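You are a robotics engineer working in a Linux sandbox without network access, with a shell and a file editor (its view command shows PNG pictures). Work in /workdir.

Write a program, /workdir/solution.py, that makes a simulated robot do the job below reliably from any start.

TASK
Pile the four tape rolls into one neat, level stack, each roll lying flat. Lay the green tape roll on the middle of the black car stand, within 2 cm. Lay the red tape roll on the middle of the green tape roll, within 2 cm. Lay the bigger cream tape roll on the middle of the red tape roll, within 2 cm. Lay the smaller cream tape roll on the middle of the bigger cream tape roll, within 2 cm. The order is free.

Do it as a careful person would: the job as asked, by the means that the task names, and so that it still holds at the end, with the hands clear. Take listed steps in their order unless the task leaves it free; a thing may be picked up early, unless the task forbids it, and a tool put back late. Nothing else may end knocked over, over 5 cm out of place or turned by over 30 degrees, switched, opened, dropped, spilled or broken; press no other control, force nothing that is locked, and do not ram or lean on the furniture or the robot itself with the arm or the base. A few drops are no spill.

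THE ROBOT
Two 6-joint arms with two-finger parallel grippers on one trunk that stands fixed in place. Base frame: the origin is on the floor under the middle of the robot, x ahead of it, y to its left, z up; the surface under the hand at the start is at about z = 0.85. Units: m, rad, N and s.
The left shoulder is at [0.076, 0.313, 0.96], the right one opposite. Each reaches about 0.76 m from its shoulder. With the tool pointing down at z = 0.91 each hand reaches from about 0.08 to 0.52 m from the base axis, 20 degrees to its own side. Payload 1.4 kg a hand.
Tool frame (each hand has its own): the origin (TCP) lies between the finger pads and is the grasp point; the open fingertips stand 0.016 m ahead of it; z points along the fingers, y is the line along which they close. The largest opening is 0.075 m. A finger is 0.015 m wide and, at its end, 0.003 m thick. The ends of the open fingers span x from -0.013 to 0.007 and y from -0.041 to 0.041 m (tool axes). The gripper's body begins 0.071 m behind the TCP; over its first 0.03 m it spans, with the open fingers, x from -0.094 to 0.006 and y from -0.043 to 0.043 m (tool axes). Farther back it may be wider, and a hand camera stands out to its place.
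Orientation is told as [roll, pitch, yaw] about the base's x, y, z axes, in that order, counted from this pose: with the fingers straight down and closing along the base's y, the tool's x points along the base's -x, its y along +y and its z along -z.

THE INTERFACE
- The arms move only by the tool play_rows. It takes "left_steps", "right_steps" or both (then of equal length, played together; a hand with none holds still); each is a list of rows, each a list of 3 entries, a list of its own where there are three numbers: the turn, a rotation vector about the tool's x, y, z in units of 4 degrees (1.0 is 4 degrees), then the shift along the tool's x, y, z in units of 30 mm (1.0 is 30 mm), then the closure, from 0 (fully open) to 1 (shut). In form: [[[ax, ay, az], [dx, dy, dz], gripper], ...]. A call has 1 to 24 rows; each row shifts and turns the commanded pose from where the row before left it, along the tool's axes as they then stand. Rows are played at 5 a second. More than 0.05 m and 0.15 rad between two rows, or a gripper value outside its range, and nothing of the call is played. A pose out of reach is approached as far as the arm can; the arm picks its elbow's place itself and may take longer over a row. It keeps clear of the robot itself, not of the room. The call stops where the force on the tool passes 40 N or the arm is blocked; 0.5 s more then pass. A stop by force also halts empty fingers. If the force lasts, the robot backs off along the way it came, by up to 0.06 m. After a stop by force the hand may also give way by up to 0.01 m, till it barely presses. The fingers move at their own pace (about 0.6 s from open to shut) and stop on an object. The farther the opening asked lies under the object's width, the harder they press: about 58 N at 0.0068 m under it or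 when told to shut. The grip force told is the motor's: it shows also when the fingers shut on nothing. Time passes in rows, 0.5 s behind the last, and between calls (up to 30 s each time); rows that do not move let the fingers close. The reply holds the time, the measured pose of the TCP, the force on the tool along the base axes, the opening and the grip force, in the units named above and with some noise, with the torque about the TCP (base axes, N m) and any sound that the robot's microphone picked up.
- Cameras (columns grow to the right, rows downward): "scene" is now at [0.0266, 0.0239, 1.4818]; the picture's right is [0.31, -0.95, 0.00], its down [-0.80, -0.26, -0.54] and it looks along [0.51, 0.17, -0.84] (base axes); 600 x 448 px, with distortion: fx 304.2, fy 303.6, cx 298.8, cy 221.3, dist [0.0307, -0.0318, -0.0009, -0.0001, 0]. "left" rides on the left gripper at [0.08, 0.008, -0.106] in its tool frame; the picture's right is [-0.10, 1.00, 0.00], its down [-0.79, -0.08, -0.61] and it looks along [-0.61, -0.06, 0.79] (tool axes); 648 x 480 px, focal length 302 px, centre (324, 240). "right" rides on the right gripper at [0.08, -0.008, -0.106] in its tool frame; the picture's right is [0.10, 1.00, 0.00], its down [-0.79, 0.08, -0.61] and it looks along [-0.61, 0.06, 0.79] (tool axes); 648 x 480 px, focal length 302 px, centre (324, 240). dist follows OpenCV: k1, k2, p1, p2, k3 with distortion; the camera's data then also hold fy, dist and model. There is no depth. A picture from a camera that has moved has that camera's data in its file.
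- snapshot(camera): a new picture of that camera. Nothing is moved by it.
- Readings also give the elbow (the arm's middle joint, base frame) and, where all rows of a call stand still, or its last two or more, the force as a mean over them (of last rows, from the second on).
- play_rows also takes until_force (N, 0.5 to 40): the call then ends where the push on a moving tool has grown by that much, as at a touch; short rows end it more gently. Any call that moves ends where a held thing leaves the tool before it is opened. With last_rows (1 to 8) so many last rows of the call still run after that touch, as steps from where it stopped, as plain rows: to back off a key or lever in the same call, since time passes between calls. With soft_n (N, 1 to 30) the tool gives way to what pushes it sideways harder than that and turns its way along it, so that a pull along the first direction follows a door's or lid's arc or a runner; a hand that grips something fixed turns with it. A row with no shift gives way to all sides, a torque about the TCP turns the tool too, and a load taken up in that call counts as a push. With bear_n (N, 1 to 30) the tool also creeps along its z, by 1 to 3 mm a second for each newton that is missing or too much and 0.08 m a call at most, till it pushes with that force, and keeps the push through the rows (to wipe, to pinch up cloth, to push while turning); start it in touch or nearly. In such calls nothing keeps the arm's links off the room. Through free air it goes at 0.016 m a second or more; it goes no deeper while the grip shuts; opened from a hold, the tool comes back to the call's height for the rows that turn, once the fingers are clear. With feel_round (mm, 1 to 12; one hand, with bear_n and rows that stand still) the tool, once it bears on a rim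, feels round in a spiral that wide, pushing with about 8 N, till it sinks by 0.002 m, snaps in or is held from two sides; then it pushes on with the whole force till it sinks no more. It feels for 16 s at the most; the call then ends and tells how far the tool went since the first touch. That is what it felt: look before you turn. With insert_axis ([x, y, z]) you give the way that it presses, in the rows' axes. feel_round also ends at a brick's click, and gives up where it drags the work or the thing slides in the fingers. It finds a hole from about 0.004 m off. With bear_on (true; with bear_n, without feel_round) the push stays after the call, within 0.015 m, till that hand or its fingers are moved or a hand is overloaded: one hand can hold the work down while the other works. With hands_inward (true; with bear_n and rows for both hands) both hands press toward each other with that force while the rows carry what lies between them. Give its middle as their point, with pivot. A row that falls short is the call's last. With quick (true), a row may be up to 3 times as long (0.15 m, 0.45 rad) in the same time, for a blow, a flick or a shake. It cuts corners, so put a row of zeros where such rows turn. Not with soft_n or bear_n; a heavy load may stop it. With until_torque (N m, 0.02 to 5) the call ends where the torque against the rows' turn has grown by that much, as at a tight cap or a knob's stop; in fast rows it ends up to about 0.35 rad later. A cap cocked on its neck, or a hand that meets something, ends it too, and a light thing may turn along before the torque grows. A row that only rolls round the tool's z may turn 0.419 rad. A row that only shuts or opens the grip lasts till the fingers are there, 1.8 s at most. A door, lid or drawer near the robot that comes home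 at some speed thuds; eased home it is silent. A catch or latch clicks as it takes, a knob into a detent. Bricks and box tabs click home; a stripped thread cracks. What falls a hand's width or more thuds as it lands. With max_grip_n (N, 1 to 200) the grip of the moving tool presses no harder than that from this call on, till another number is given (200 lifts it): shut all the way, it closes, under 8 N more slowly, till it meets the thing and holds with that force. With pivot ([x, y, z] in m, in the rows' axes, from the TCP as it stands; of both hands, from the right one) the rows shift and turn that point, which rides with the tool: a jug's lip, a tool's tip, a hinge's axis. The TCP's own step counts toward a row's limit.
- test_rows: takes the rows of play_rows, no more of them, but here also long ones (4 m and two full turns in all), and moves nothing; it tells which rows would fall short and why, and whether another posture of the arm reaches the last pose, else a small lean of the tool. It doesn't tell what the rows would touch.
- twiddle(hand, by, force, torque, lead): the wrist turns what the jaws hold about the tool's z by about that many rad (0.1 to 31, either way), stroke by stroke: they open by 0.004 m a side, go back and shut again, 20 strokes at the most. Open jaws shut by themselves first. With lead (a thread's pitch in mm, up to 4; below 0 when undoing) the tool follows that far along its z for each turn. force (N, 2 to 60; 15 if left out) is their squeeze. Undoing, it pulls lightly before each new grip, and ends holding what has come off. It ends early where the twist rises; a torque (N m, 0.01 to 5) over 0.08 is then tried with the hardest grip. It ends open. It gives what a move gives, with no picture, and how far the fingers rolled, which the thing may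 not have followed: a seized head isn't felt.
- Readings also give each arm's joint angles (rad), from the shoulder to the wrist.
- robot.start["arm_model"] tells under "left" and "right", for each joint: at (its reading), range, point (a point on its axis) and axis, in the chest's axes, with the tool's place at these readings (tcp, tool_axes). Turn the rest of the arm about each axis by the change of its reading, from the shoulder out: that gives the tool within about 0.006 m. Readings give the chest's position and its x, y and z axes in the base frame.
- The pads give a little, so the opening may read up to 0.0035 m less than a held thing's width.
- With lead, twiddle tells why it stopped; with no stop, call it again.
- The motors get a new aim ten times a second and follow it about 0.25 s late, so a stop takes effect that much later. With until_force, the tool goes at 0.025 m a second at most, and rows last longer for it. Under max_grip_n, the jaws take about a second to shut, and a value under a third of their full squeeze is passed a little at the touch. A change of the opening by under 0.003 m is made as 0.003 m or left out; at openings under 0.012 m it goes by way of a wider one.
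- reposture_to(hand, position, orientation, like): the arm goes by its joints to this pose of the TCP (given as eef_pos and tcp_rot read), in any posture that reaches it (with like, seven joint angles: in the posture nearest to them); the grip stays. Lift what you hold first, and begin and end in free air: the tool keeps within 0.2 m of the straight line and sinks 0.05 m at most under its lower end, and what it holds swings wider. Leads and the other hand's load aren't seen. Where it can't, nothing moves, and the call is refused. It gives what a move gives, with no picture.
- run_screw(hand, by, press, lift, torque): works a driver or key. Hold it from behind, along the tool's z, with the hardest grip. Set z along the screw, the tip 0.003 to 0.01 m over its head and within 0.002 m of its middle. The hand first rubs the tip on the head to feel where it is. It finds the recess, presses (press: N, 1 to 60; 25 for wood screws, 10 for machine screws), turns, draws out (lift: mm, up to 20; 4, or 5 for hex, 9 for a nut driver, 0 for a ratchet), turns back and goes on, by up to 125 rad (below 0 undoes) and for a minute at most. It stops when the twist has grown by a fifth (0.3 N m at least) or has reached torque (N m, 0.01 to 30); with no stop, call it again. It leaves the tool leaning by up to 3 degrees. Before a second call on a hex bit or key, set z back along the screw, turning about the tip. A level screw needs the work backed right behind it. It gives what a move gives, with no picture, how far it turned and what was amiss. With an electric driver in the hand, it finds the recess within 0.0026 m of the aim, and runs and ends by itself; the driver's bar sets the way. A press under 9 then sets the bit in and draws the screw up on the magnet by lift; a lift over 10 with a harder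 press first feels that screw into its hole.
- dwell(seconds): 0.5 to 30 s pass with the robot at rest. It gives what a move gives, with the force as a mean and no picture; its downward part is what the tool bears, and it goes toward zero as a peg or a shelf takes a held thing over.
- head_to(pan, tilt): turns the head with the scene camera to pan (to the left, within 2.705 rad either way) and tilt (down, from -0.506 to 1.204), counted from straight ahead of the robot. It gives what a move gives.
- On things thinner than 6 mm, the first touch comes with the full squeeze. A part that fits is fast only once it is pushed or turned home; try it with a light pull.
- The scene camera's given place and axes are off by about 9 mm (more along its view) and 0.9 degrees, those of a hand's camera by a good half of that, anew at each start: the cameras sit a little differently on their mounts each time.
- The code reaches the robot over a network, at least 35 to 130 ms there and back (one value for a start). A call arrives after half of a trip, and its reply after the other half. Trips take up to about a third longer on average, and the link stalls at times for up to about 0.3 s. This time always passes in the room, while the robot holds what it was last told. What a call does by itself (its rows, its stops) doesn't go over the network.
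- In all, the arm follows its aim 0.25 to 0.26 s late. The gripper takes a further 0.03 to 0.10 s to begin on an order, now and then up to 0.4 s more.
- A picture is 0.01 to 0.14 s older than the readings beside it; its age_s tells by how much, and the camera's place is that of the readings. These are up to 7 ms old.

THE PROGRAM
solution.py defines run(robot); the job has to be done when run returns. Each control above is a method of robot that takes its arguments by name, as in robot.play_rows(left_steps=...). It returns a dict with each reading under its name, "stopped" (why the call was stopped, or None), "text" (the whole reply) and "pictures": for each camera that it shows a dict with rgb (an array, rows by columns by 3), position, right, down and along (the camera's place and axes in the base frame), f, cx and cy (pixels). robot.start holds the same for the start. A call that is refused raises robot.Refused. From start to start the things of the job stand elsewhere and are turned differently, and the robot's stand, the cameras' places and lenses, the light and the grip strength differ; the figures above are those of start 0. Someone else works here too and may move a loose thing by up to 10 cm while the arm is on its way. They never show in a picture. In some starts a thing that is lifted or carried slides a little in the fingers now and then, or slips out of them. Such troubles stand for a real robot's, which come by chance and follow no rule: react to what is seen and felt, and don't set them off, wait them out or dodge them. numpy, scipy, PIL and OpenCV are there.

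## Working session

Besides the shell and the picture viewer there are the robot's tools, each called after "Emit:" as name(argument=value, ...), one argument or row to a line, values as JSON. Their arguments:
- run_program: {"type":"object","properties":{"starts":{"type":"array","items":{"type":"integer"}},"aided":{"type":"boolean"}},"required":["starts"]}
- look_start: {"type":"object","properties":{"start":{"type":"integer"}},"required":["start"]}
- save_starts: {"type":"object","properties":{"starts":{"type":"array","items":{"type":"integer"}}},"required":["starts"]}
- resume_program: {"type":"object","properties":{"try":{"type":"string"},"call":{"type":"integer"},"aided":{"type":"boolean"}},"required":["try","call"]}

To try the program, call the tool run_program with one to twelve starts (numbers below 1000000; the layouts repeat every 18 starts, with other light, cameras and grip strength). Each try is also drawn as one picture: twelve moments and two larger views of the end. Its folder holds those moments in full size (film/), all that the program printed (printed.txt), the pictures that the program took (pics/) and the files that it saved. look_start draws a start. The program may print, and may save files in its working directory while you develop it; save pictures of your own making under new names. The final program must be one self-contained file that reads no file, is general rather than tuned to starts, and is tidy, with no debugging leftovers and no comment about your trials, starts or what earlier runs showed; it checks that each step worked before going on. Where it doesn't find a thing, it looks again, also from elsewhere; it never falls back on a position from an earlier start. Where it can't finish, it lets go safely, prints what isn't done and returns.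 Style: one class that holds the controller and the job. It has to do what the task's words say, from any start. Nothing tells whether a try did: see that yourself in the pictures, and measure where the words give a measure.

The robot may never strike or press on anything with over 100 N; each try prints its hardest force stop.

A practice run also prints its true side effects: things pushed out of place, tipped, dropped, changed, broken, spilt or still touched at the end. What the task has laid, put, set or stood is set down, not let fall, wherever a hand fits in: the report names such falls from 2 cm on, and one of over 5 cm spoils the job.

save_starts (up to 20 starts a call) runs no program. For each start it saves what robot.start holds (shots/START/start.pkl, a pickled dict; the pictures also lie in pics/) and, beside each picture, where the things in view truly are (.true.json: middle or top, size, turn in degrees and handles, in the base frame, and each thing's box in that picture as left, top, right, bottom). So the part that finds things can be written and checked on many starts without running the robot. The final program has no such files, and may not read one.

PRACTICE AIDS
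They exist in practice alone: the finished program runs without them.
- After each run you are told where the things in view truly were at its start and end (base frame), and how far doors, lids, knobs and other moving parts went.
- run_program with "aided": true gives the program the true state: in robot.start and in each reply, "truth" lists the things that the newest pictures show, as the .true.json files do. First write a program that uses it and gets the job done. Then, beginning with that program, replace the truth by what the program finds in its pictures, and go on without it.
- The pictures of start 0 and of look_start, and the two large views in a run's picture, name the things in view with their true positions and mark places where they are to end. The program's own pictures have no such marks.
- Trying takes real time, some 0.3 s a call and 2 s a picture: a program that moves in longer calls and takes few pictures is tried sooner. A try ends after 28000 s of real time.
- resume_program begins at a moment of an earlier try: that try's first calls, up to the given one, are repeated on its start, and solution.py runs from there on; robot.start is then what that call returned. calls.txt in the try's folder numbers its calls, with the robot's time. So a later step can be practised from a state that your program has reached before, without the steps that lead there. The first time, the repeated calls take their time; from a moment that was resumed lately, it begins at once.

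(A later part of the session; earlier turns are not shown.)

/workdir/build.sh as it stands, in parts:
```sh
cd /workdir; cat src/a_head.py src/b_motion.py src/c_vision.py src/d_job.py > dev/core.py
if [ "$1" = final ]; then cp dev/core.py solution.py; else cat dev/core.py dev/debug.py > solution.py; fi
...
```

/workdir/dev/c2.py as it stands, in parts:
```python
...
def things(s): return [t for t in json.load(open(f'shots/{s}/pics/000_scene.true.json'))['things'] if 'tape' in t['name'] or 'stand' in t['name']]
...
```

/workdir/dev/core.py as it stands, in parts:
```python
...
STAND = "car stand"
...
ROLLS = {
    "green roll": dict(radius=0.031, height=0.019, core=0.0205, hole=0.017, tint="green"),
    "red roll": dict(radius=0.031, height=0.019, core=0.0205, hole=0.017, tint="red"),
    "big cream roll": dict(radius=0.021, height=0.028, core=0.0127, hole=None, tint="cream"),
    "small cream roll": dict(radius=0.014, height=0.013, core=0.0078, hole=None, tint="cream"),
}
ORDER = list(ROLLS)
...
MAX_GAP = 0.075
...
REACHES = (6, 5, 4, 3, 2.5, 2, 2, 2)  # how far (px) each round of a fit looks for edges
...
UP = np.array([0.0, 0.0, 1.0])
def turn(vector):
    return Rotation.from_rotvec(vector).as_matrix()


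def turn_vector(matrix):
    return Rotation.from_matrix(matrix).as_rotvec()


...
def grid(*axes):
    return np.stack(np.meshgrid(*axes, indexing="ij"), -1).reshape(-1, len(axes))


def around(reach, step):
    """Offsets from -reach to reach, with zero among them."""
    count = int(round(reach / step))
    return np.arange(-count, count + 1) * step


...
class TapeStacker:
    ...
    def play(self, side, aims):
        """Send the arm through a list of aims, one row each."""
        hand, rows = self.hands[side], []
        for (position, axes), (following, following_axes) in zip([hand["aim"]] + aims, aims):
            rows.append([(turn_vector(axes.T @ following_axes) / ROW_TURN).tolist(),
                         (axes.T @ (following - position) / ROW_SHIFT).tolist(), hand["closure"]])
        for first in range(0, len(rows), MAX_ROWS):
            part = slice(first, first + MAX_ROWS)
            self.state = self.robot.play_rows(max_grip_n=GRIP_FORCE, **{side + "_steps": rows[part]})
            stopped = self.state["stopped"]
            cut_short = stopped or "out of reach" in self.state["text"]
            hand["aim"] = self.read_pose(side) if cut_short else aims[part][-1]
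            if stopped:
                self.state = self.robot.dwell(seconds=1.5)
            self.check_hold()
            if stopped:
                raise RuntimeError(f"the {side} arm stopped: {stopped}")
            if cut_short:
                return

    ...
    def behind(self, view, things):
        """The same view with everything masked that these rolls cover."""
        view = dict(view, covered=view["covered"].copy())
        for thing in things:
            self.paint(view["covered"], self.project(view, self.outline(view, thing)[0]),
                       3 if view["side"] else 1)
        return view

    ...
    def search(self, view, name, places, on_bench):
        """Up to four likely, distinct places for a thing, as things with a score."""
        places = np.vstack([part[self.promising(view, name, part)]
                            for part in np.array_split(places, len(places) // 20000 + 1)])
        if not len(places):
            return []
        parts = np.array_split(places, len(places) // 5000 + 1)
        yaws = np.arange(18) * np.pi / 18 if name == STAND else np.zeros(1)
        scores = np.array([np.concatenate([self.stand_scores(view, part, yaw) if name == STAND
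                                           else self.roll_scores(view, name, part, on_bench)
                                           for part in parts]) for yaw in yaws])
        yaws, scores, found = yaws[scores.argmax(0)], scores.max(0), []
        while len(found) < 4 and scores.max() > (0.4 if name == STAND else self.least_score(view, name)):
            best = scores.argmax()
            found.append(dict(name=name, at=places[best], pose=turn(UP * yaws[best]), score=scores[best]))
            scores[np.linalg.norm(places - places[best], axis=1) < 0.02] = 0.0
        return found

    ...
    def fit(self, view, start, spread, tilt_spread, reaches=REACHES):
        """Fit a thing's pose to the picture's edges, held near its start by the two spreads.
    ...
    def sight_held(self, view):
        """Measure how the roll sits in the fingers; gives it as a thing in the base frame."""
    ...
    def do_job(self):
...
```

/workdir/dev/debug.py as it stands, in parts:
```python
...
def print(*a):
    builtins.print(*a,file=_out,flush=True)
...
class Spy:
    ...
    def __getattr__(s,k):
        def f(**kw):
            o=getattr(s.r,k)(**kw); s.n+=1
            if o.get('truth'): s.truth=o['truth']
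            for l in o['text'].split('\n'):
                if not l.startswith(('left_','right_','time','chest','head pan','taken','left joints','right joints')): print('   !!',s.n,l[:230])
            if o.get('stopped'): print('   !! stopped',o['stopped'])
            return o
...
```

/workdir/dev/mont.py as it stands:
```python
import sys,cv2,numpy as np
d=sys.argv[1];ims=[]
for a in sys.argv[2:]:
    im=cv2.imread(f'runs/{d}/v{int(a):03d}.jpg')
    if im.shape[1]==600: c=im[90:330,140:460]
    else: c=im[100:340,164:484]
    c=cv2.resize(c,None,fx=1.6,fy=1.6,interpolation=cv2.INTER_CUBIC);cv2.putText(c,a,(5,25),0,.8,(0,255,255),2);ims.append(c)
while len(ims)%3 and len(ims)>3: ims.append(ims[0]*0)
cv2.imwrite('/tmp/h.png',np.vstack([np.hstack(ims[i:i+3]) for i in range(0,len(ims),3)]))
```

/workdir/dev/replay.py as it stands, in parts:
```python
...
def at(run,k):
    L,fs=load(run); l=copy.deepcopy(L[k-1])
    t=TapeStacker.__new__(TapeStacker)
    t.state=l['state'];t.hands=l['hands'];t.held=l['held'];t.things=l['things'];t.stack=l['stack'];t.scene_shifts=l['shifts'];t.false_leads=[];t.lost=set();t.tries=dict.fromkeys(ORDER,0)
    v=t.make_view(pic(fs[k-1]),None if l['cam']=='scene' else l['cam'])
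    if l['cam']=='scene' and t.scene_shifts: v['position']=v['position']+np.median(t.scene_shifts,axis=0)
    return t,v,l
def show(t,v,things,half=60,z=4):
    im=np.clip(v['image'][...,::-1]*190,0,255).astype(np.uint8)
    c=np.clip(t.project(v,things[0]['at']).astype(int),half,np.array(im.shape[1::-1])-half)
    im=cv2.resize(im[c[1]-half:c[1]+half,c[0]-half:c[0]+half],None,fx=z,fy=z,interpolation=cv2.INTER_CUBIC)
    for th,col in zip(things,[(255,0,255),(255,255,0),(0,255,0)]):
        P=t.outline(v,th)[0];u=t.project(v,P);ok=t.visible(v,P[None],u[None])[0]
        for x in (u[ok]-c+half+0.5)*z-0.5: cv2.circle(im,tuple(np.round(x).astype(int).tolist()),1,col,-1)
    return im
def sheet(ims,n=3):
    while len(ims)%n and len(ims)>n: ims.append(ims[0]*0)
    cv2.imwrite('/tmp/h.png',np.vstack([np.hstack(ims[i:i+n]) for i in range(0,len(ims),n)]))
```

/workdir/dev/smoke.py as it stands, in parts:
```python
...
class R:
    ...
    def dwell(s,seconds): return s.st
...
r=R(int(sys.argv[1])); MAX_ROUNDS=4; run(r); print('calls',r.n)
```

```bash
cd /workdir && python3 dev/mont.py 014_start35 9 11 12; cat dev/replay.py
```

```text
import sys,pickle,json,time,types,glob,copy
exec(open('dev/core.py').read())
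np.set_printoptions(precision=4,suppress=True,linewidth=170)
mm=lambda v:np.round(np.asarray(v)*1e3,1)
def pic(f):
    p=json.load(open(f[:-4]+'.json')); p=dict(p.get('camera',p)) if isinstance(p.get('camera'),dict) else p
    p['rgb']=cv2.imread(f)[...,::-1].copy(); return p
_c={}
def load(run):
    if run not in _c:
        fs=[f for f in sorted(glob.glob(f'runs/{run}/pics/*.png'),key=lambda f:int(f.split('/')[-1].split('_')[0])) if not f.split('/')[-1].startswith('000')]
        _c[run]=(pickle.load(open(f'runs/{run}/log.pkl','rb')),fs)
    return _c[run]
def at(run,k):
    L,fs=load(run); l=copy.deepcopy(L[k-1])
    t=TapeStacker.__new__(TapeStacker)
    t.state=l['state'];t.hands=l['hands'];t.held=l['held'];t.things=l['things'];t.stack=l['stack'];t.scene_shifts=l['shifts'];t.false_leads=[];t.lost=set();t.tries=dict.fromkeys(ORDER,0)
    v=t.make_view(pic(fs[k-1]),None if l['cam']=='scene' else l['cam'])
    if l['cam']=='scene' and t.scene_shifts: v['position']=v['position']+np.median(t.scene_shifts,axis=0)
    return t,v,l
def show(t,v,things,half=60,z=4):
    im=np.clip(v['image'][...,::-1]*190,0,255).astype(np.uint8)
    c=np.clip(t.project(v,things[0]['at']).astype(int),half,np.array(im.shape[1::-1])-half)
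    im=cv2.resize(im[c[1]-half:c[1]+half,c[0]-half:c[0]+half],None,fx=z,fy=z,interpolation=cv2.INTER_CUBIC)
    for th,col in zip(things,[(255,0,255),(255,255,0),(0,255,0)]):
        P=t.outline(v,th)[0];u=t.project(v,P);ok=t.visible(v,P[None],u[None])[0]
        for x in (u[ok]-c+half+0.5)*z-0.5: cv2.circle(im,tuple(np.round(x).astype(int).tolist()),1,col,-1)
    return im
def sheet(ims,n=3):
    while len(ims)%n and len(ims)>n: ims.append(ims[0]*0)
    cv2.imwrite('/tmp/h.png',np.vstack([np.hstack(ims[i:i+n]) for i in range(0,len(ims),n)]))
```

View /tmp/h.png

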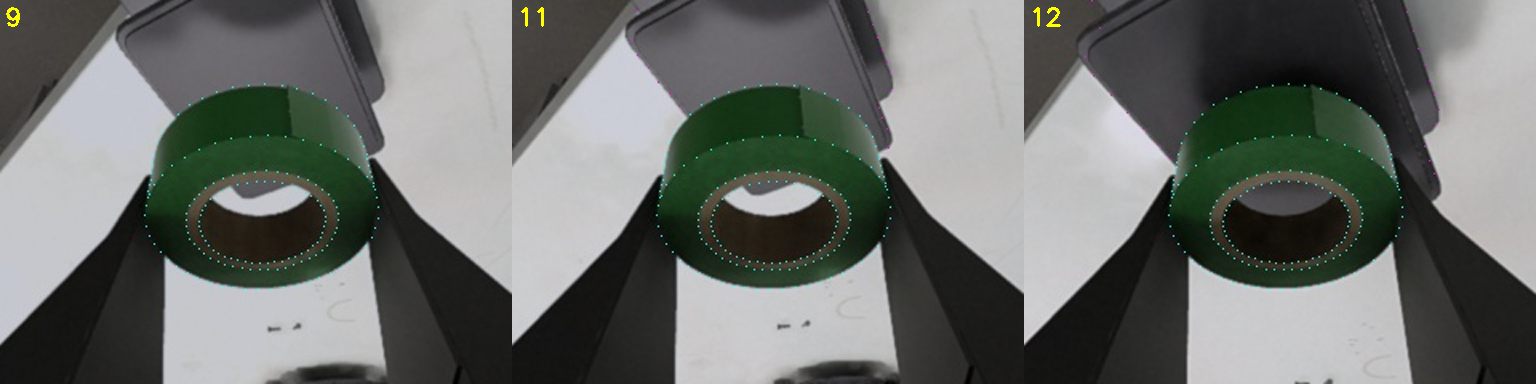

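```bash
cd /workdir && cat > dev/t7.py <<'E'
exec(open('dev/replay.py').read())
run,k=sys.argv[1],int(sys.argv[2])
t,v,l=at(run,k)
roll=t.sight_held(v); v2=t.behind(v,[roll])
mid=t.things[STAND]['at']; off=around(0.045,0.007)
ims=[]
for s in t.search(v2,STAND,mid+grid(off,off,around(0.016,0.008)),False):
    th=t.fit(v2,s,0.012,0.04,(16,13,10,8)+REACHES)
    print(s['at'],'%.2f'%s['score'],np.degrees(turn_vector(s['pose']))[2],'->',th['at'],'%.2f %.2f'%(th['support'],th['shown']),np.degrees(turn_vector(th['pose'])))
    ims.append(show(t,v2,[th,s],half=120,z=2))
sheet(ims,4)
E
python3 dev/t7.py 014_start35 9; cp /tmp/h.png /tmp/h1.png; python3 dev/t7.py 014_start35 11; python3 -c "
import cv2,numpy as np
a=cv2.imread('/tmp/h1.png');b=cv2.imread('/tmp/h.png');w=max(a.shape[1],b.shape[1])
cv2.imwrite('/tmp/h.png',np.vstack([np.pad(x,((0,0),(0,w-x.shape[1]),(0,0))) for x in (a,b)]))"
```

```text
[0.4294 0.006  0.8866] 0.60 80.00000000000001 -> [0.424  0.0066 0.8947] 0.30 0.70 [-1.1791  1.8033 80.5877]
[0.4014 0.027  0.9026] 0.54 169.99999999999997 -> [0.3989 0.0295 0.9164] 0.47 0.50 [  0.2176   2.6382 165.7085]
[ 0.4504 -0.001   0.8866] 0.54 59.99999999999999 -> [ 0.4448 -0.0031  0.8914] 0.45 0.67 [ 0.4373 -0.7157 68.7402]
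[0.4224 0.034  0.8866] 0.52 29.999999999999993 -> [0.4193 0.0319 0.8938] 0.23 0.73 [-0.1156 -0.5414 25.9993]
[0.4365 0.0131 0.8945] 0.64 169.99999999999997 -> [0.4326 0.0138 0.9051] 0.84 0.64 [  2.9329   0.7193 164.1117]
[0.4015 0.0271 0.9025] 0.53 169.99999999999997 -> [0.3953 0.0317 0.919 ] 0.35 0.48 [ -0.0478   1.8913 168.2637]
[0.4155 0.0271 0.8865] 0.53 40.0 -> [0.4168 0.0256 0.888 ] 0.08 0.81 [-0.1292 -0.059  47.9009]
[ 0.4225 -0.0009  0.9025] 0.49 80.00000000000001 -> [0.4114 0.0052 0.9232] 0.54 0.74 [ 1.5513  1.5337 74.1912]
```

View /tmp/h.png

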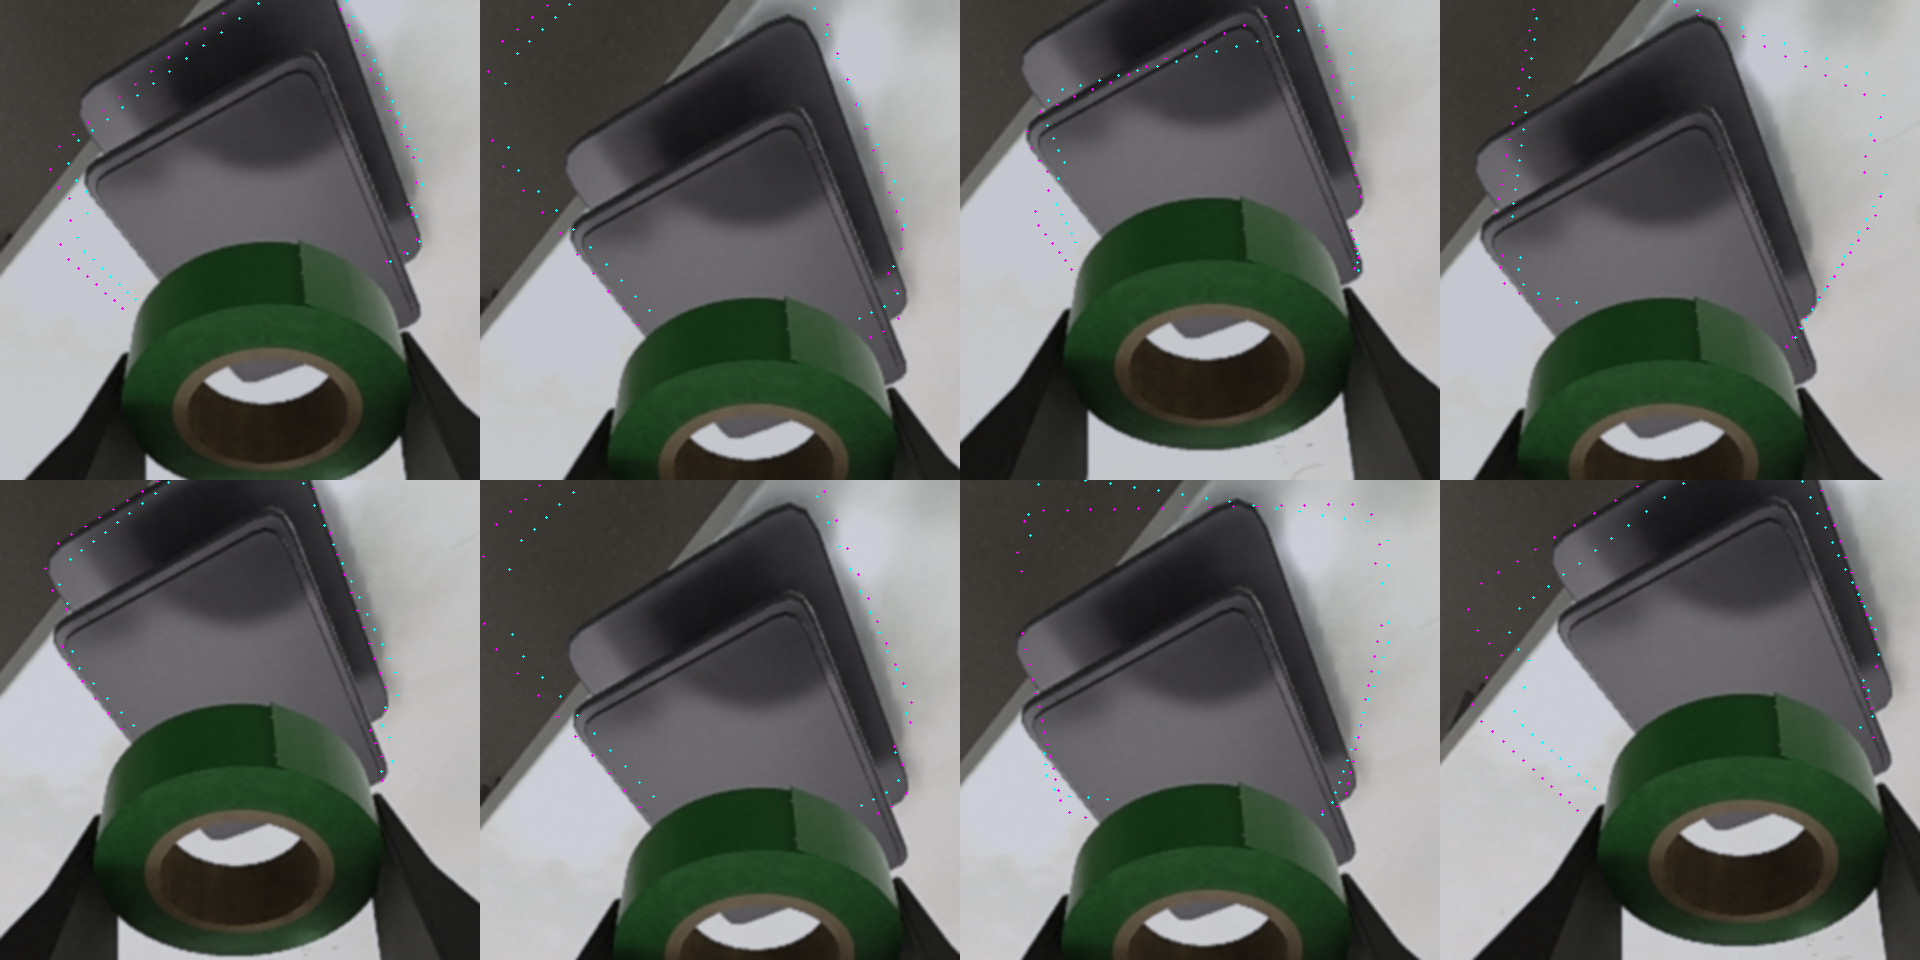

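```bash
cd /workdir && rm -rf src_v3 && cp -r src src_v3 && python3 - <<'E'
import re
p='src/c_vision.py'; s=open(p).read()
old="""        yaws, scores, found = yaws[scores.argmax(0)], scores.max(0), []
"""
new="""        if name == STAND and not on_bench:
            scores -= 0.15 * np.abs(turn(UP * yaws[:, None])[:, :, 0] @ self.things[STAND]["pose"][:, 1])[:, None]
        yaws, scores, found = yaws[scores.argmax(0)], scores.max(0), []
"""
assert old in s; open(p,'w').write(s.replace(old,new))
p='src/b_motion.py'; s=open(p).read()
old="""            if stopped:
                self.state = self.robot.dwell(seconds=1.5)
"""
new="""            if stopped:
                still = [[0.0] * 3, [0.0] * 3, hand["closure"]]
                self.state = self.robot.play_rows(**{side + "_steps": [still] * 8})
"""
assert old in s; open(p,'w').write(s.replace(old,new))
E
sh build.sh; python3 dev/t7.py 014_start35 9
cat > dev/exp4.py <<'E'

# ---------------- injected drops
class Abort(Exception): pass
class Dropper(Spy):
    d=None
    def __init__(s,r):
        super().__init__(r); s.rng=np.random.default_rng(int(abs(r.start['left_eef_pos'][0]*1e4+r.start['right_force'][0]*1e3+r.start['left_force'][0]*77)))
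        s.left={n:[int(s.rng.integers(4,48)) for _ in range(DROPS)] for n in ORDER}
    def play_rows(s,**kw):
        h=s.d.held; f=Spy.__getattr__(s,'play_rows')
        if h and s.left[h['name']] and h['side']+'_steps' in kw:
            rows=kw[h['side']+'_steps']; k=s.left[h['name']][0]
            if k<len(rows):
                s.left[h['name']].pop(0)
                c=max(1-(2*ROLLS[h['name']]['radius']+0.008)/MAX_GAP,0)
                rows=rows[:k]+[[r[0],r[1],c] for r in (rows[k:]+[[[0,0,0],[0,0,0],1]]*3)[:3]]
                o=dict(f(**dict(kw,**{h['side']+'_steps':rows[:24]})))
                print('  !! DROP',h['name'],'at',o[h['side']+'_eef_pos'])
                o['stopped']='injected drop'; return o
            s.left[h['name']][0]-=len(rows)
        return f(**kw)
class Exp(Debug):
    fails=0
    def search_with_hands(s,name):
        print('  !! hand search',name)
        try: return super().search_with_hands(name)
        except RuntimeError:
            s.fails+=1
            if s.fails>=MAX_FAILS: raise Abort()
            raise
DROPS=1;MAX_FAILS=1
MAX_ROUNDS=16
def run(robot):
    sp=Dropper(robot); d=Exp(sp); sp.d=d
    try: d.do_job()
    except Abort: print('Not done: aborted')
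    except Exception: print(traceback.format_exc()); raise
    finally: pickle.dump(d.log,open('log.pkl','wb')); pickle.dump(d.plays,open('plays.pkl','wb'))
E
cat dev/core.py dev/debug.py dev/exp4.py > solution.py; cat dev/smoke.py; python3 dev/smoke.py 14 2>&1 | tail -3
```

```text
[0.4364 0.013  0.8946] 0.57 169.99999999999997 -> [0.4329 0.0138 0.9051] 0.84 0.64 [  2.9595   0.5729 164.0922]
[0.4014 0.027  0.9026] 0.52 169.99999999999997 -> [0.3989 0.0295 0.9164] 0.47 0.50 [  0.2176   2.6382 165.7085]
[0.4504 0.013  0.9106] 0.47 169.99999999999997 -> [0.4579 0.0062 0.9067] 0.64 0.54 [ -0.5094   0.1856 164.0636]
[0.4154 0.027  0.9186] 0.46 160.00000000000003 -> [0.4298 0.0157 0.9075] 0.61 0.63 [  0.4227   2.6222 164.2433]
# replays a logged run's pictures through solution.py with a kinematic stand-in robot, to catch plain bugs
import sys,pickle,os,types
src=open('dev/core.py').read(); exec(src)
exec('def pic'+open('dev/replay.py').read().split('def pic')[1].split('def at(')[0].replace('json.load','__import__("json").load').replace('glob.glob','__import__("glob").glob'))
class R:
    class Refused(Exception): pass
    def __init__(s,n):
        s.start=pickle.load(open(f'shots/{n}/start.pkl','rb')); s.st=dict(s.start,stopped=None,text=''); s.n=0
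    def pose(s,side): return np.array(s.st[side+'_eef_pos']),Rotation.from_euler('xyz',s.st[side+'_tcp_rot']).as_matrix()@TOOL_DOWN
    def play_rows(s,max_grip_n=None,**kw):
        (k,rows),=kw.items(); side=k[:-6]; p,a=s.pose(side); assert 1<=len(rows)<=24
        for t,d,g in rows:
            assert np.linalg.norm(t)*ROW_TURN<0.15 and np.linalg.norm(d)*0.03<0.05 and 0<=g<=1
            p=p+a@np.array(d)*0.03; a=a@turn(np.array(t)*ROW_TURN)
        s.st=dict(s.st); s.st[side+'_eef_pos']=p; s.st[side+'_tcp_rot']=Rotation.from_matrix(a@TOOL_DOWN).as_euler('xyz'); s.st[side+'_finger_gap']=0.075*(1-g); s.n+=1
        return s.st
    def dwell(s,seconds): return s.st
    def head_to(s,pan,tilt): s.st=dict(s.st); s.st['head pan, tilt']=[pan,tilt]; return s.st
    def snapshot(s,camera): return s.start
r=R(int(sys.argv[1])); MAX_ROUNDS=4; run(r); print('calls',r.n)
Looking again: the fingers don't get round the green roll.
Not done: laying the green roll, the red roll, the big cream roll, the small cream roll.
calls 120
```

Emit:
run_program(
  starts=[18,19,20,21,22,23,26,28],
  aided=true,
)

```text
start 18: the program ran to its end; ended at 376 s after 245 calls; force stops 0; side effects: none; picture: runs/015_start18/film.png
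truly, at the start (base frame, m): insulating tape middle [0.419, 0.176, 0.859], turned 130.0 degrees; car stand middle [0.474, -0.004, 0.876], turned 24.0 degrees; insulating tape middle [0.534, 0.21, 0.859], turned -52.0 degrees; masking tape roll middle [0.599, 0.036, 0.864], turned 51.0 degrees; lining tape roll middle [0.621, -0.097, 0.856], turned 148.0 degrees; front left wheel middle [0.737, -0.302, 0.88], turned to -0.0 degrees (shut 0.0, open 360.0); steering knuckle middle [0.742, -0.297, 0.881], turned to 0.0 degrees (shut 0.0, open 16.0); suspension arm middle [0.764, -0.278, 0.874], turned to -0.0 degrees (shut 0.0, open 7.0); servo lead middle [0.771, -0.363, 0.861], turned to -0.0 degrees (shut 0.0, open 50.0); suspension arm middle [0.805, -0.229, 0.874], turned to -0.0 degrees (shut 0.0, open 7.0); steering knuckle middle [0.818, -0.203, 0.881], turned to 0.0 degrees (shut 0.0, open 16.0); front right wheel middle [0.823, -0.198, 0.88], turned to 0.0 degrees (shut 0.0, open 360.0)
truly, at the end (base frame, m): insulating tape middle [0.476, -0.008, 0.911], turned 114.0 degrees; car stand middle [0.474, -0.004, 0.876], turned 24.0 degrees; insulating tape middle [0.476, -0.008, 0.93], turned 127.0 degrees; masking tape roll middle [0.474, -0.007, 0.954], turned 52.0 degrees; lining tape roll middle [0.473, -0.007, 0.974], turned 148.0 degrees; spare wheel middle [0.615, 0.585, 0.863], turned -50.0 degrees; spare shock absorber middle [0.654, 0.488, 0.856], turned -78.0 degrees; spare wheel middle [0.6, 0.675, 0.863], turned -90.0 degrees
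truly, parts that move: front left wheel turns from 0 (shut) to 360 (open) degrees: -0 at the start, -0 to -0 on the way, -0 at the end; steering knuckle turns from 0 (shut) to 16 (open) degrees: 0 at the start, 0 to 0 on the way, 0 at the end; suspension arm turns from 0 (shut) to 7 (open) degrees: -0 at the start, -0 to -0 on the way, -0 at the end; servo lead turns from 0 (shut) to 50 (open) degrees: -0 at the start, -0 to -0 on the way, -0 at the end; suspension arm turns from 0 (shut) to 7 (open) degrees: -0 at the start, -0 to -0 on the way, -0 at the end; steering knuckle turns from 0 (shut) to 16 (open) degrees: 0 at the start, 0 to 0 on the way, 0 at the end; front right wheel turns from 0 (shut) to 360 (open) degrees: 0 at the start, 0 to 0 on the way, 0 at the end; pickup wheel turns from 0 (shut) to 360 (open) degrees: -0 at the start, -0 to -0 on the way, -0 at the end

start 19: the program ran to its end; ended at 171 s after 108 calls; force stops 0; side effects: insulating tape on the floor; insulating tape was dropped, not set down; picture: runs/015_start19/film.png
truly, at the start (base frame, m): insulating tape middle [0.378, 0.114, 0.859], turned -102.0 degrees; car stand middle [0.4, -0.109, 0.876], turned -130.0 degrees; insulating tape middle [0.529, 0.133, 0.859], turned 45.0 degrees; masking tape roll middle [0.599, 0.04, 0.864], turned -129.0 degrees; lining tape roll middle [0.58, -0.059, 0.856], turned 85.0 degrees; M3 by 10 screw middle [0.563, -0.235, 0.852], turned 40.0 degrees; front left wheel middle [0.687, -0.352, 0.88], turned to -0.0 degrees (shut 0.0, open 360.0); suspension arm middle [0.714, -0.328, 0.874], turned to -0.0 degrees (shut 0.0, open 7.0); spare wheel middle [0.565, 0.535, 0.863], turned -50.0 degrees; steering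 knuckle middle [0.768, -0.253, 0.881], turned to 0.0 degrees (shut 0.0, open 16.0); spare wheel middle [0.55, 0.625, 0.863], turned -90.0 degrees; front right wheel middle [0.773, -0.248, 0.88], turned to 0.0 degrees (shut 0.0, open 360.0); used cable tie middle [0.581, 0.364, 0.852], turned -70.0 degrees; spare shock absorber middle [0.604, 0.438, 0.856], turned -78.0 degrees; M3 by 12 screw middle [0.655, -0.001, 0.852], turned -15.0 degrees; pickup wheel middle [0.743, -0.094, 0.878], turned to -0.0 degrees (shut 0.0, open 360.0)
truly, at the end (base frame, m): insulating tape middle [0.4, -0.112, 0.911], turned -125.0 degrees; car stand middle [0.4, -0.109, 0.876], turned -130.0 degrees; masking tape roll middle [0.599, 0.04, 0.864], turned -129.0 degrees; lining tape roll middle [0.58, -0.059, 0.856], turned 85.0 degrees; spare wheel middle [0.565, 0.535, 0.863], turned -50.0 degrees; spare shock absorber middle [0.604, 0.438, 0.856], turned -78.0 degrees; spare wheel middle [0.55, 0.625, 0.863], turned -90.0 degrees; spare wheel middle [0.645, 0.5, 0.863], turned 30.0 degrees; spare shock absorber middle [0.663, 0.391, 0.856], turned -23.0 degrees; spare wheel middle [0.638, 0.605, 0.863], turned -10.0 degrees; front left wheel middle [0.687, -0.352, 0.88], turned to -0.0 degrees (shut 0.0, open 360.0)
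truly, parts that move: front left wheel turns from 0 (shut) to 360 (open) degrees: -0 at the start, -0 to -0 on the way, -0 at the end; suspension arm turns from 0 (shut) to 7 (open) degrees: -0 at the start, -0 to -0 on the way, -0 at the end; steering knuckle turns from 0 (shut) to 16 (open) degrees: 0 at the start, 0 to 0 on the way, 0 at the end; front right wheel turns from 0 (shut) to 360 (open) degrees: 0 at the start, 0 to 0 on the way, 0 at the end; pickup wheel turns from 0 (shut) to 360 (open) degrees: -0 at the start, -0 to -0 on the way, -0 at the end; suspension arm turns from 0 (shut) to 7 (open) degrees: -0 at the start, -0 to -0 on the way, -0 at the end; suspension arm turns from 0 (shut) to 7 (open) degrees: -0 at the start, -0 to -0 on the way, -0 at the end; pickup wheel turns from 0 (shut) to 360 (open) degrees: -0 at the start, -0 to -0 on the way, -0 at the end

start 20: the program ran to its end; ended at 364 s after 233 calls; force stops 0; side effects: tape roll was dropped, not set down; insulating tape was dropped, not set down; tape roll was dropped, not set down; picture: runs/015_start20/film.png
truly, at the start (base frame, m): insulating tape middle [0.417, 0.166, 0.859], turned 71.0 degrees; car stand middle [0.455, 0.006, 0.876], turned 166.0 degrees; insulating tape middle [0.515, 0.193, 0.859], turned -80.0 degrees; masking tape roll middle [0.623, -0.03, 0.864], turned -3.0 degrees; lining tape roll middle [0.599, -0.116, 0.856], turned 48.0 degrees; front left wheel middle [0.737, -0.352, 0.88], turned to -0.0 degrees (shut 0.0, open 360.0); suspension arm middle [0.764, -0.328, 0.874], turned to -0.0 degrees (shut 0.0, open 7.0); spare wheel middle [0.615, 0.535, 0.863], turned -50.0 degrees; spare wheel middle [0.6, 0.625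, 0.863], turned -90.0 degrees; steering knuckle middle [0.818, -0.253, 0.881], turned to 0.0 degrees (shut 0.0, open 16.0); front right wheel middle [0.823, -0.248, 0.88], turned to 0.0 degrees (shut 0.0, open 360.0); M3 by 12 screw middle [0.705, -0.001, 0.852], turned -15.0 degrees; used cable tie middle [0.631, 0.364, 0.852], turned -70.0 degrees; spare shock absorber middle [0.654, 0.438, 0.856], turned -78.0 degrees; pickup wheel middle [0.793, -0.094, 0.878], turned to -0.0 degrees (shut 0.0, open 360.0)
truly, at the end (base frame, m): insulating tape middle [0.458, 0.007, 0.911], turned 62.0 degrees; car stand middle [0.455, 0.006, 0.876], turned 166.0 degrees; insulating tape middle [0.457, 0.005, 0.93], turned 136.0 degrees; masking tape roll middle [0.459, 0.004, 0.954], turned -82.0 degrees; lining tape roll middle [0.463, 0.009, 0.974], turned 40.0 degrees; spare wheel middle [0.615, 0.535, 0.863], turned -50.0 degrees; spare shock absorber middle [0.654, 0.438, 0.856], turned -78.0 degrees; spare wheel middle [0.6, 0.625, 0.863], turned -90.0 degrees
truly, parts that move: front left wheel turns from 0 (shut) to 360 (open) degrees: -0 at the start, -0 to -0 on the way, -0 at the end; suspension arm turns from 0 (shut) to 7 (open) degrees: -0 at the start, -0 to -0 on the way, -0 at the end; steering knuckle turns from 0 (shut) to 16 (open) degrees: 0 at the start, 0 to 0 on the way, 0 at the end; front right wheel turns from 0 (shut) to 360 (open) degrees: 0 at the start, 0 to 0 on the way, 0 at the end; pickup wheel turns from 0 (shut) to 360 (open) degrees: -0 at the start, -0 to -0 on the way, -0 at the end; pickup wheel turns from 0 (shut) to 360 (open) degrees: -0 at the start, -0 to -0 on the way, -0 at the end; pickup wheel turns from 0 (shut) to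 360 (open) degrees: -0 at the start, -0 to -0 on the way, -0 at the end; suspension arm turns from 0 (shut) to 7 (open) degrees: -0 at the start, -0 to -0 on the way, -0 at the end

start 21: the program ran to its end; ended at 276 s after 182 calls; force stops 0; side effects: tape roll on the floor; tape roll was dropped, not set down; picture: runs/015_start21/film.png
truly, at the start (base frame, m): insulating tape middle [0.452, 0.253, 0.859], turned 152.0 degrees; car stand middle [0.37, 0.056, 0.876], turned 130.0 degrees; insulating tape middle [0.543, 0.217, 0.859], turned 86.0 degrees; masking tape roll middle [0.568, 0.026, 0.864], turned 176.0 degrees; lining tape roll middle [0.625, -0.006, 0.856], turned -92.0 degrees; front left wheel middle [0.687, -0.302, 0.88], turned to -0.0 degrees (shut 0.0, open 360.0); steering knuckle middle [0.692, -0.297, 0.881], turned to 0.0 degrees (shut 0.0, open 16.0); suspension arm middle [0.714, -0.278, 0.874], turned to -0.0 degrees (shut 0.0, open 7.0); servo lead middle [0.721, -0.363, 0.861], turned to -0.0 degrees (shut 0.0, open 50.0); suspension arm middle [0.755, -0.229, 0.874], turned to -0.0 degrees (shut 0.0, open 7.0); steering knuckle middle [0.768, -0.203, 0.881], turned to 0.0 degrees (shut 0.0, open 16.0); front right wheel middle [0.773, -0.198, 0.88], turned to 0.0 degrees (shut 0.0, open 360.0); rally car chassis middle [0.803, -0.31, 0.911], turned -39.0 degrees; rally car shell middle [0.752, -0.493, 0.89], turned -27.0 degrees; battery pack middle [0.823, -0.285, 0.871], turned 141.0 degrees; pickup wheel middle [0.743, -0.044, 0.878], turned to -0.0 degrees (shut 0.0, open 360.0)
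truly, at the end (base frame, m): insulating tape middle [0.374, 0.057, 0.911], turned 115.0 degrees; car stand middle [0.371, 0.057, 0.876], turned 130.0 degrees; insulating tape middle [0.373, 0.057, 0.93], turned 59.0 degrees; lining tape roll middle [0.625, -0.006, 0.856], turned -92.0 degrees; spare wheel middle [0.565, 0.585, 0.863], turned -50.0 degrees; spare shock absorber middle [0.604, 0.488, 0.856], turned -78.0 degrees; spare wheel middle [0.55, 0.675, 0.863], turned -90.0 degrees; spare shock absorber middle [0.663, 0.441, 0.856], turned -23.0 degrees; spare wheel middle [0.645, 0.55, 0.863], turned 30.0 degrees; M3 by 8 screw middle [0.576, -0.168, 0.852], turned -70.0 degrees
truly, parts that move: front left wheel turns from 0 (shut) to 360 (open) degrees: -0 at the start, -0 to -0 on the way, -0 at the end; steering knuckle turns from 0 (shut) to 16 (open) degrees: 0 at the start, 0 to 0 on the way, 0 at the end; suspension arm turns from 0 (shut) to 7 (open) degrees: -0 at the start, -0 to -0 on the way, -0 at the end; servo lead turns from 0 (shut) to 50 (open) degrees: -0 at the start, -0 to -0 on the way, -0 at the end; suspension arm turns from 0 (shut) to 7 (open) degrees: -0 at the start, -0 to -0 on the way, -0 at the end; steering knuckle turns from 0 (shut) to 16 (open) degrees: 0 at the start, 0 to 0 on the way, 0 at the end; front right wheel turns from 0 (shut) to 360 (open) degrees: 0 at the start, 0 to 0 on the way, 0 at the end; pickup wheel turns from 0 (shut) to 360 (open) degrees: -0 at the start, -0 to -0 on the way, -0 at the end

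start 22: the program ran to its end; ended at 281 s after 166 calls; force stops 0; side effects: tape roll was dropped, not set down; picture: runs/015_start22/film.png
truly, at the start (base frame, m): insulating tape middle [0.462, 0.159, 0.859], turned 50.0 degrees; car stand middle [0.462, -0.018, 0.876], turned 117.0 degrees; insulating tape middle [0.573, 0.205, 0.859], turned 77.0 degrees; masking tape roll middle [0.707, 0.125, 0.864], turned -22.0 degrees; lining tape roll middle [0.689, -0.095, 0.856], turned -161.0 degrees; M3 by 10 screw middle [0.613, -0.235, 0.852], turned 40.0 degrees; front left wheel middle [0.737, -0.352, 0.88], turned to -0.0 degrees (shut 0.0, open 360.0); suspension arm middle [0.764, -0.328, 0.874], turned to -0.0 degrees (shut 0.0, open 7.0); servo lead middle [0.771, -0.413, 0.861], turned to -0.0 degrees (shut 0.0, open 50.0); suspension arm middle [0.805, -0.279, 0.874], turned to -0.0 degrees (shut 0.0, open 7.0); spare wheel middle [0.615, 0.535, 0.863], turned -50.0 degrees; steering knuckle middle [0.818, -0.253, 0.881], turned to 0.0 degrees (shut 0.0, open 16.0); spare wheel middle [0.6, 0.625, 0.863], turned -90.0 degrees; front right wheel middle [0.823, -0.248, 0.88], turned to 0.0 degrees (shut 0.0, open 360.0); M3 by 12 screw middle [0.705, -0.001, 0.852], turned -15.0 degrees; M3 by 8 screw middle [0.686, 0.028, 0.852], turned 70.0 degrees
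truly, at the end (base frame, m): insulating tape middle [0.462, -0.022, 0.911], turned 16.0 degrees; car stand middle [0.462, -0.018, 0.876], turned 117.0 degrees; insulating tape middle [0.463, -0.023, 0.93], turned 96.0 degrees; masking tape roll middle [0.621, 0.048, 0.87], turned -177.0 degrees; lining tape roll middle [0.689, -0.095, 0.856], turned -161.0 degrees; spare wheel middle [0.615, 0.535, 0.863], turned -50.0 degrees; spare shock absorber middle [0.654, 0.438, 0.856], turned -78.0 degrees
truly, parts that move: front left wheel turns from 0 (shut) to 360 (open) degrees: -0 at the start, -0 to -0 on the way, -0 at the end; suspension arm turns from 0 (shut) to 7 (open) degrees: -0 at the start, -0 to -0 on the way, -0 at the end; servo lead turns from 0 (shut) to 50 (open) degrees: -0 at the start, -0 to -0 on the way, -0 at the end; suspension arm turns from 0 (shut) to 7 (open) degrees: -0 at the start, -0 to -0 on the way, -0 at the end; steering knuckle turns from 0 (shut) to 16 (open) degrees: 0 at the start, 0 to 0 on the way, 0 at the end; front right wheel turns from 0 (shut) to 360 (open) degrees: 0 at the start, 0 to 0 on the way, 0 at the end; pickup wheel turns from 0 (shut) to 360 (open) degrees: -0 at the start, -0 to -0 on the way, -0 at the end; pickup wheel turns from 0 (shut) to 360 (open) degrees: -0 at the start, -0 to -0 on the way, -0 at the end

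start 23: the program ran to its end; ended at 414 s after 272 calls; force stops 0; side effects: none; picture: runs/015_start23/film.png
truly, at the start (base frame, m): insulating tape middle [0.381, 0.04, 0.859], turned 130.0 degrees; car stand middle [0.378, -0.099, 0.876], turned 79.0 degrees; insulating tape middle [0.598, 0.076, 0.859], turned 172.0 degrees; masking tape roll middle [0.636, -0.102, 0.864], turned 112.0 degrees; lining tape roll middle [0.643, -0.173, 0.856], turned 72.0 degrees; used cable tie middle [0.631, 0.313, 0.852], turned -70.0 degrees; spare wheel middle [0.615, 0.485, 0.863], turned -50.0 degrees; spare shock absorber middle [0.655, 0.387, 0.856], turned -78.0 degrees; used cable tie middle [0.661, 0.302, 0.852], turned -20.0 degrees; used cable tie middle [0.691, 0.292, 0.852], turned 30.0 degrees; spare wheel middle [0.6, 0.575, 0.863], turned -90.0 degrees; spare shock absorber middle [0.713, 0.341, 0.856], turned -23.0 degrees; spare wheel middle [0.695, 0.45, 0.863], turned 30.0 degrees
truly, at the end (base frame, m): insulating tape middle [0.378, -0.096, 0.911], turned 111.0 degrees; car stand middle [0.378, -0.099, 0.876], turned 79.0 degrees; insulating tape middle [0.381, -0.093, 0.93], turned 175.0 degrees; masking tape roll middle [0.383, -0.092, 0.954], turned 125.0 degrees; lining tape roll middle [0.386, -0.089, 0.974], turned 108.0 degrees; spare wheel middle [0.615, 0.485, 0.863], turned -50.0 degrees; spare wheel middle [0.6, 0.575, 0.863], turned -90.0 degrees; M3 by 10 screw middle [0.613, -0.286, 0.852], turned 40.0 degrees; spare shock absorber middle [0.655, 0.387, 0.856], turned -78.0 degrees
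truly, parts that move: pickup wheel turns from 0 (shut) to 360 (open) degrees: -0 at the start, -0 to -0 on the way, -0 at the end; front left wheel turns from 0 (shut) to 360 (open) degrees: -0 at the start, -0 to -0 on the way, -0 at the end; suspension arm turns from 0 (shut) to 7 (open) degrees: -0 at the start, -0 to -0 on the way, -0 at the end; suspension arm turns from 0 (shut) to 7 (open) degrees: -0 at the start, -0 to -0 on the way, -0 at the end; servo lead turns from 0 (shut) to 50 (open) degrees: -0 at the start, -0 to -0 on the way, -0 at the end; steering knuckle turns from 0 (shut) to 16 (open) degrees: 0 at the start, 0 to 0 on the way, 0 at the end; front right wheel turns from 0 (shut) to 360 (open) degrees: 0 at the start, 0 to 0 on the way, 0 at the end; pickup wheel turns from 0 (shut) to 360 (open) degrees: -0 at the start, -0 to -0 on the way, -0 at the end

start 26: the program ran to its end; ended at 361 s after 242 calls; force stops 0; side effects: none; picture: runs/015_start26/film.png
truly, at the start (base frame, m): insulating tape middle [0.401, 0.208, 0.859], turned 129.0 degrees; car stand middle [0.341, -0.052, 0.876], turned 126.0 degrees; insulating tape middle [0.544, 0.236, 0.859], turned -10.0 degrees; masking tape roll middle [0.623, 0.169, 0.864], turned 44.0 degrees; lining tape roll middle [0.553, 0.078, 0.856], turned 81.0 degrees; front left wheel middle [0.687, -0.302, 0.88], turned to -0.0 degrees (shut 0.0, open 360.0); suspension arm middle [0.714, -0.278, 0.874], turned to -0.0 degrees (shut 0.0, open 7.0); servo lead middle [0.721, -0.363, 0.861], turned to -0.0 degrees (shut 0.0, open 50.0); front right wheel middle [0.773, -0.198, 0.88], turned to 0.0 degrees (shut 0.0, open 360.0); rally car chassis middle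 [0.803, -0.31, 0.911], turned -39.0 degrees; battery pack middle [0.823, -0.285, 0.871], turned 141.0 degrees; rally car shell middle [0.752, -0.493, 0.89], turned -27.0 degrees; pickup wheel middle [0.743, -0.044, 0.878], turned to -0.0 degrees (shut 0.0, open 360.0); M3 by 12 screw middle [0.655, 0.049, 0.852], turned -15.0 degrees; motor fan middle [0.828, -0.36, 0.895], turned to -0.0 degrees (shut 0.0, open 360.0); rear left wheel middle [0.826, -0.416, 0.88], turned to -0.0 degrees (shut 0.0, open 360.0)
truly, at the end (base frame, m): insulating tape middle [0.341, -0.052, 0.911], turned 94.0 degrees; car stand middle [0.341, -0.052, 0.876], turned 126.0 degrees; insulating tape middle [0.341, -0.051, 0.93], turned -57.0 degrees; masking tape roll middle [0.34, -0.049, 0.954], turned 6.0 degrees; lining tape roll middle [0.338, -0.051, 0.974], turned 55.0 degrees; spare wheel middle [0.565, 0.585, 0.863], turned -50.0 degrees; spare shock absorber middle [0.604, 0.488, 0.856], turned -78.0 degrees; spare wheel middle [0.55, 0.675, 0.863], turned -90.0 degrees; M3 by 10 screw middle [0.563, -0.185, 0.852], turned 40.0 degrees; spare shock absorber middle [0.663, 0.441, 0.856], turned -23.0 degrees; spare wheel middle [0.645, 0.55, 0.863], turned 30.0 degrees; M3 by 8 screw middle [0.576, -0.168, 0.852], turned -70.0 degrees
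truly, parts that move: front left wheel turns from 0 (shut) to 360 (open) degrees: -0 at the start, -0 to -0 on the way, -0 at the end; suspension arm turns from 0 (shut) to 7 (open) degrees: -0 at the start, -0 to -0 on the way, -0 at the end; servo lead turns from 0 (shut) to 50 (open) degrees: -0 at the start, -0 to -0 on the way, -0 at the end; front right wheel turns from 0 (shut) to 360 (open) degrees: 0 at the start, 0 to 0 on the way, 0 at the end; pickup wheel turns from 0 (shut) to 360 (open) degrees: -0 at the start, -0 to -0 on the way, -0 at the end; motor fan turns from 0 (shut) to 360 (open) degrees: -0 at the start, -0 to -0 on the way, -0 at the end; rear left wheel turns from 0 (shut) to 360 (open) degrees: -0 at the start, -0 to -0 on the way, -0 at the end; pickup wheel turns from 0 (shut) to 360 (open) degrees: -0 at the start, -0 to -0 on the way, -0 at the end

start 28: the program ran to its end; ended at 387 s after 238 calls; force stops 0; side effects: none; picture: runs/015_start28/film.png
truly, at the start (base frame, m): insulating tape middle [0.372, 0.03, 0.859], turned -93.0 degrees; car stand middle [0.435, -0.178, 0.876], turned 71.0 degrees; insulating tape middle [0.576, 0.098, 0.859], turned -79.0 degrees; masking tape roll middle [0.598, -0.026, 0.864], turned 110.0 degrees; lining tape roll middle [0.649, -0.17, 0.856], turned -131.0 degrees; used cable tie middle [0.631, 0.313, 0.852], turned -70.0 degrees; spare wheel middle [0.615, 0.485, 0.863], turned -50.0 degrees; spare shock absorber middle [0.655, 0.387, 0.856], turned -78.0 degrees; used cable tie middle [0.661, 0.302, 0.852], turned -20.0 degrees; spare wheel middle [0.6, 0.575, 0.863], turned -90.0 degrees; spare shock absorber middle [0.713, 0.341, 0.856], turned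 -23.0 degrees
truly, at the end (base frame, m): insulating tape middle [0.436, -0.178, 0.911], turned -119.0 degrees; car stand middle [0.435, -0.178, 0.876], turned 71.0 degrees; insulating tape middle [0.433, -0.179, 0.93], turned -109.0 degrees; masking tape roll middle [0.434, -0.178, 0.954], turned 114.0 degrees; lining tape roll middle [0.433, -0.179, 0.974], turned -153.0 degrees; spare wheel middle [0.615, 0.485, 0.863], turned -50.0 degrees; spare wheel middle [0.6, 0.575, 0.863], turned -90.0 degrees; M3 by 10 screw middle [0.613, -0.286, 0.852], turned 40.0 degrees; spare shock absorber middle [0.655, 0.387, 0.856], turned -78.0 degrees; spare wheel middle [0.695, 0.45, 0.863], turned 30.0 degrees
truly, parts that move: pickup wheel turns from 0 (shut) to 360 (open) degrees: -0 at the start, -0 to -0 on the way, -0 at the end; front left wheel turns from 0 (shut) to 360 (open) degrees: -0 at the start, -0 to -0 on the way, -0 at the end; suspension arm turns from 0 (shut) to 7 (open) degrees: -0 at the start, -0 to -0 on the way, -0 at the end; suspension arm turns from 0 (shut) to 7 (open) degrees: -0 at the start, -0 to -0 on the way, -0 at the end; steering knuckle turns from 0 (shut) to 16 (open) degrees: 0 at the start, 0 to 0 on the way, 0 at the end; front right wheel turns from 0 (shut) to 360 (open) degrees: 0 at the start, 0 to 0 on the way, 0 at the end; pickup wheel turns from 0 (shut) to 360 (open) degrees: -0 at the start, -0 to -0 on the way, -0 at the end; pickup wheel turns from 0 (shut) to 360 (open) degrees: -0 at the start, -0 to -0 on the way, -0 at the end
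```

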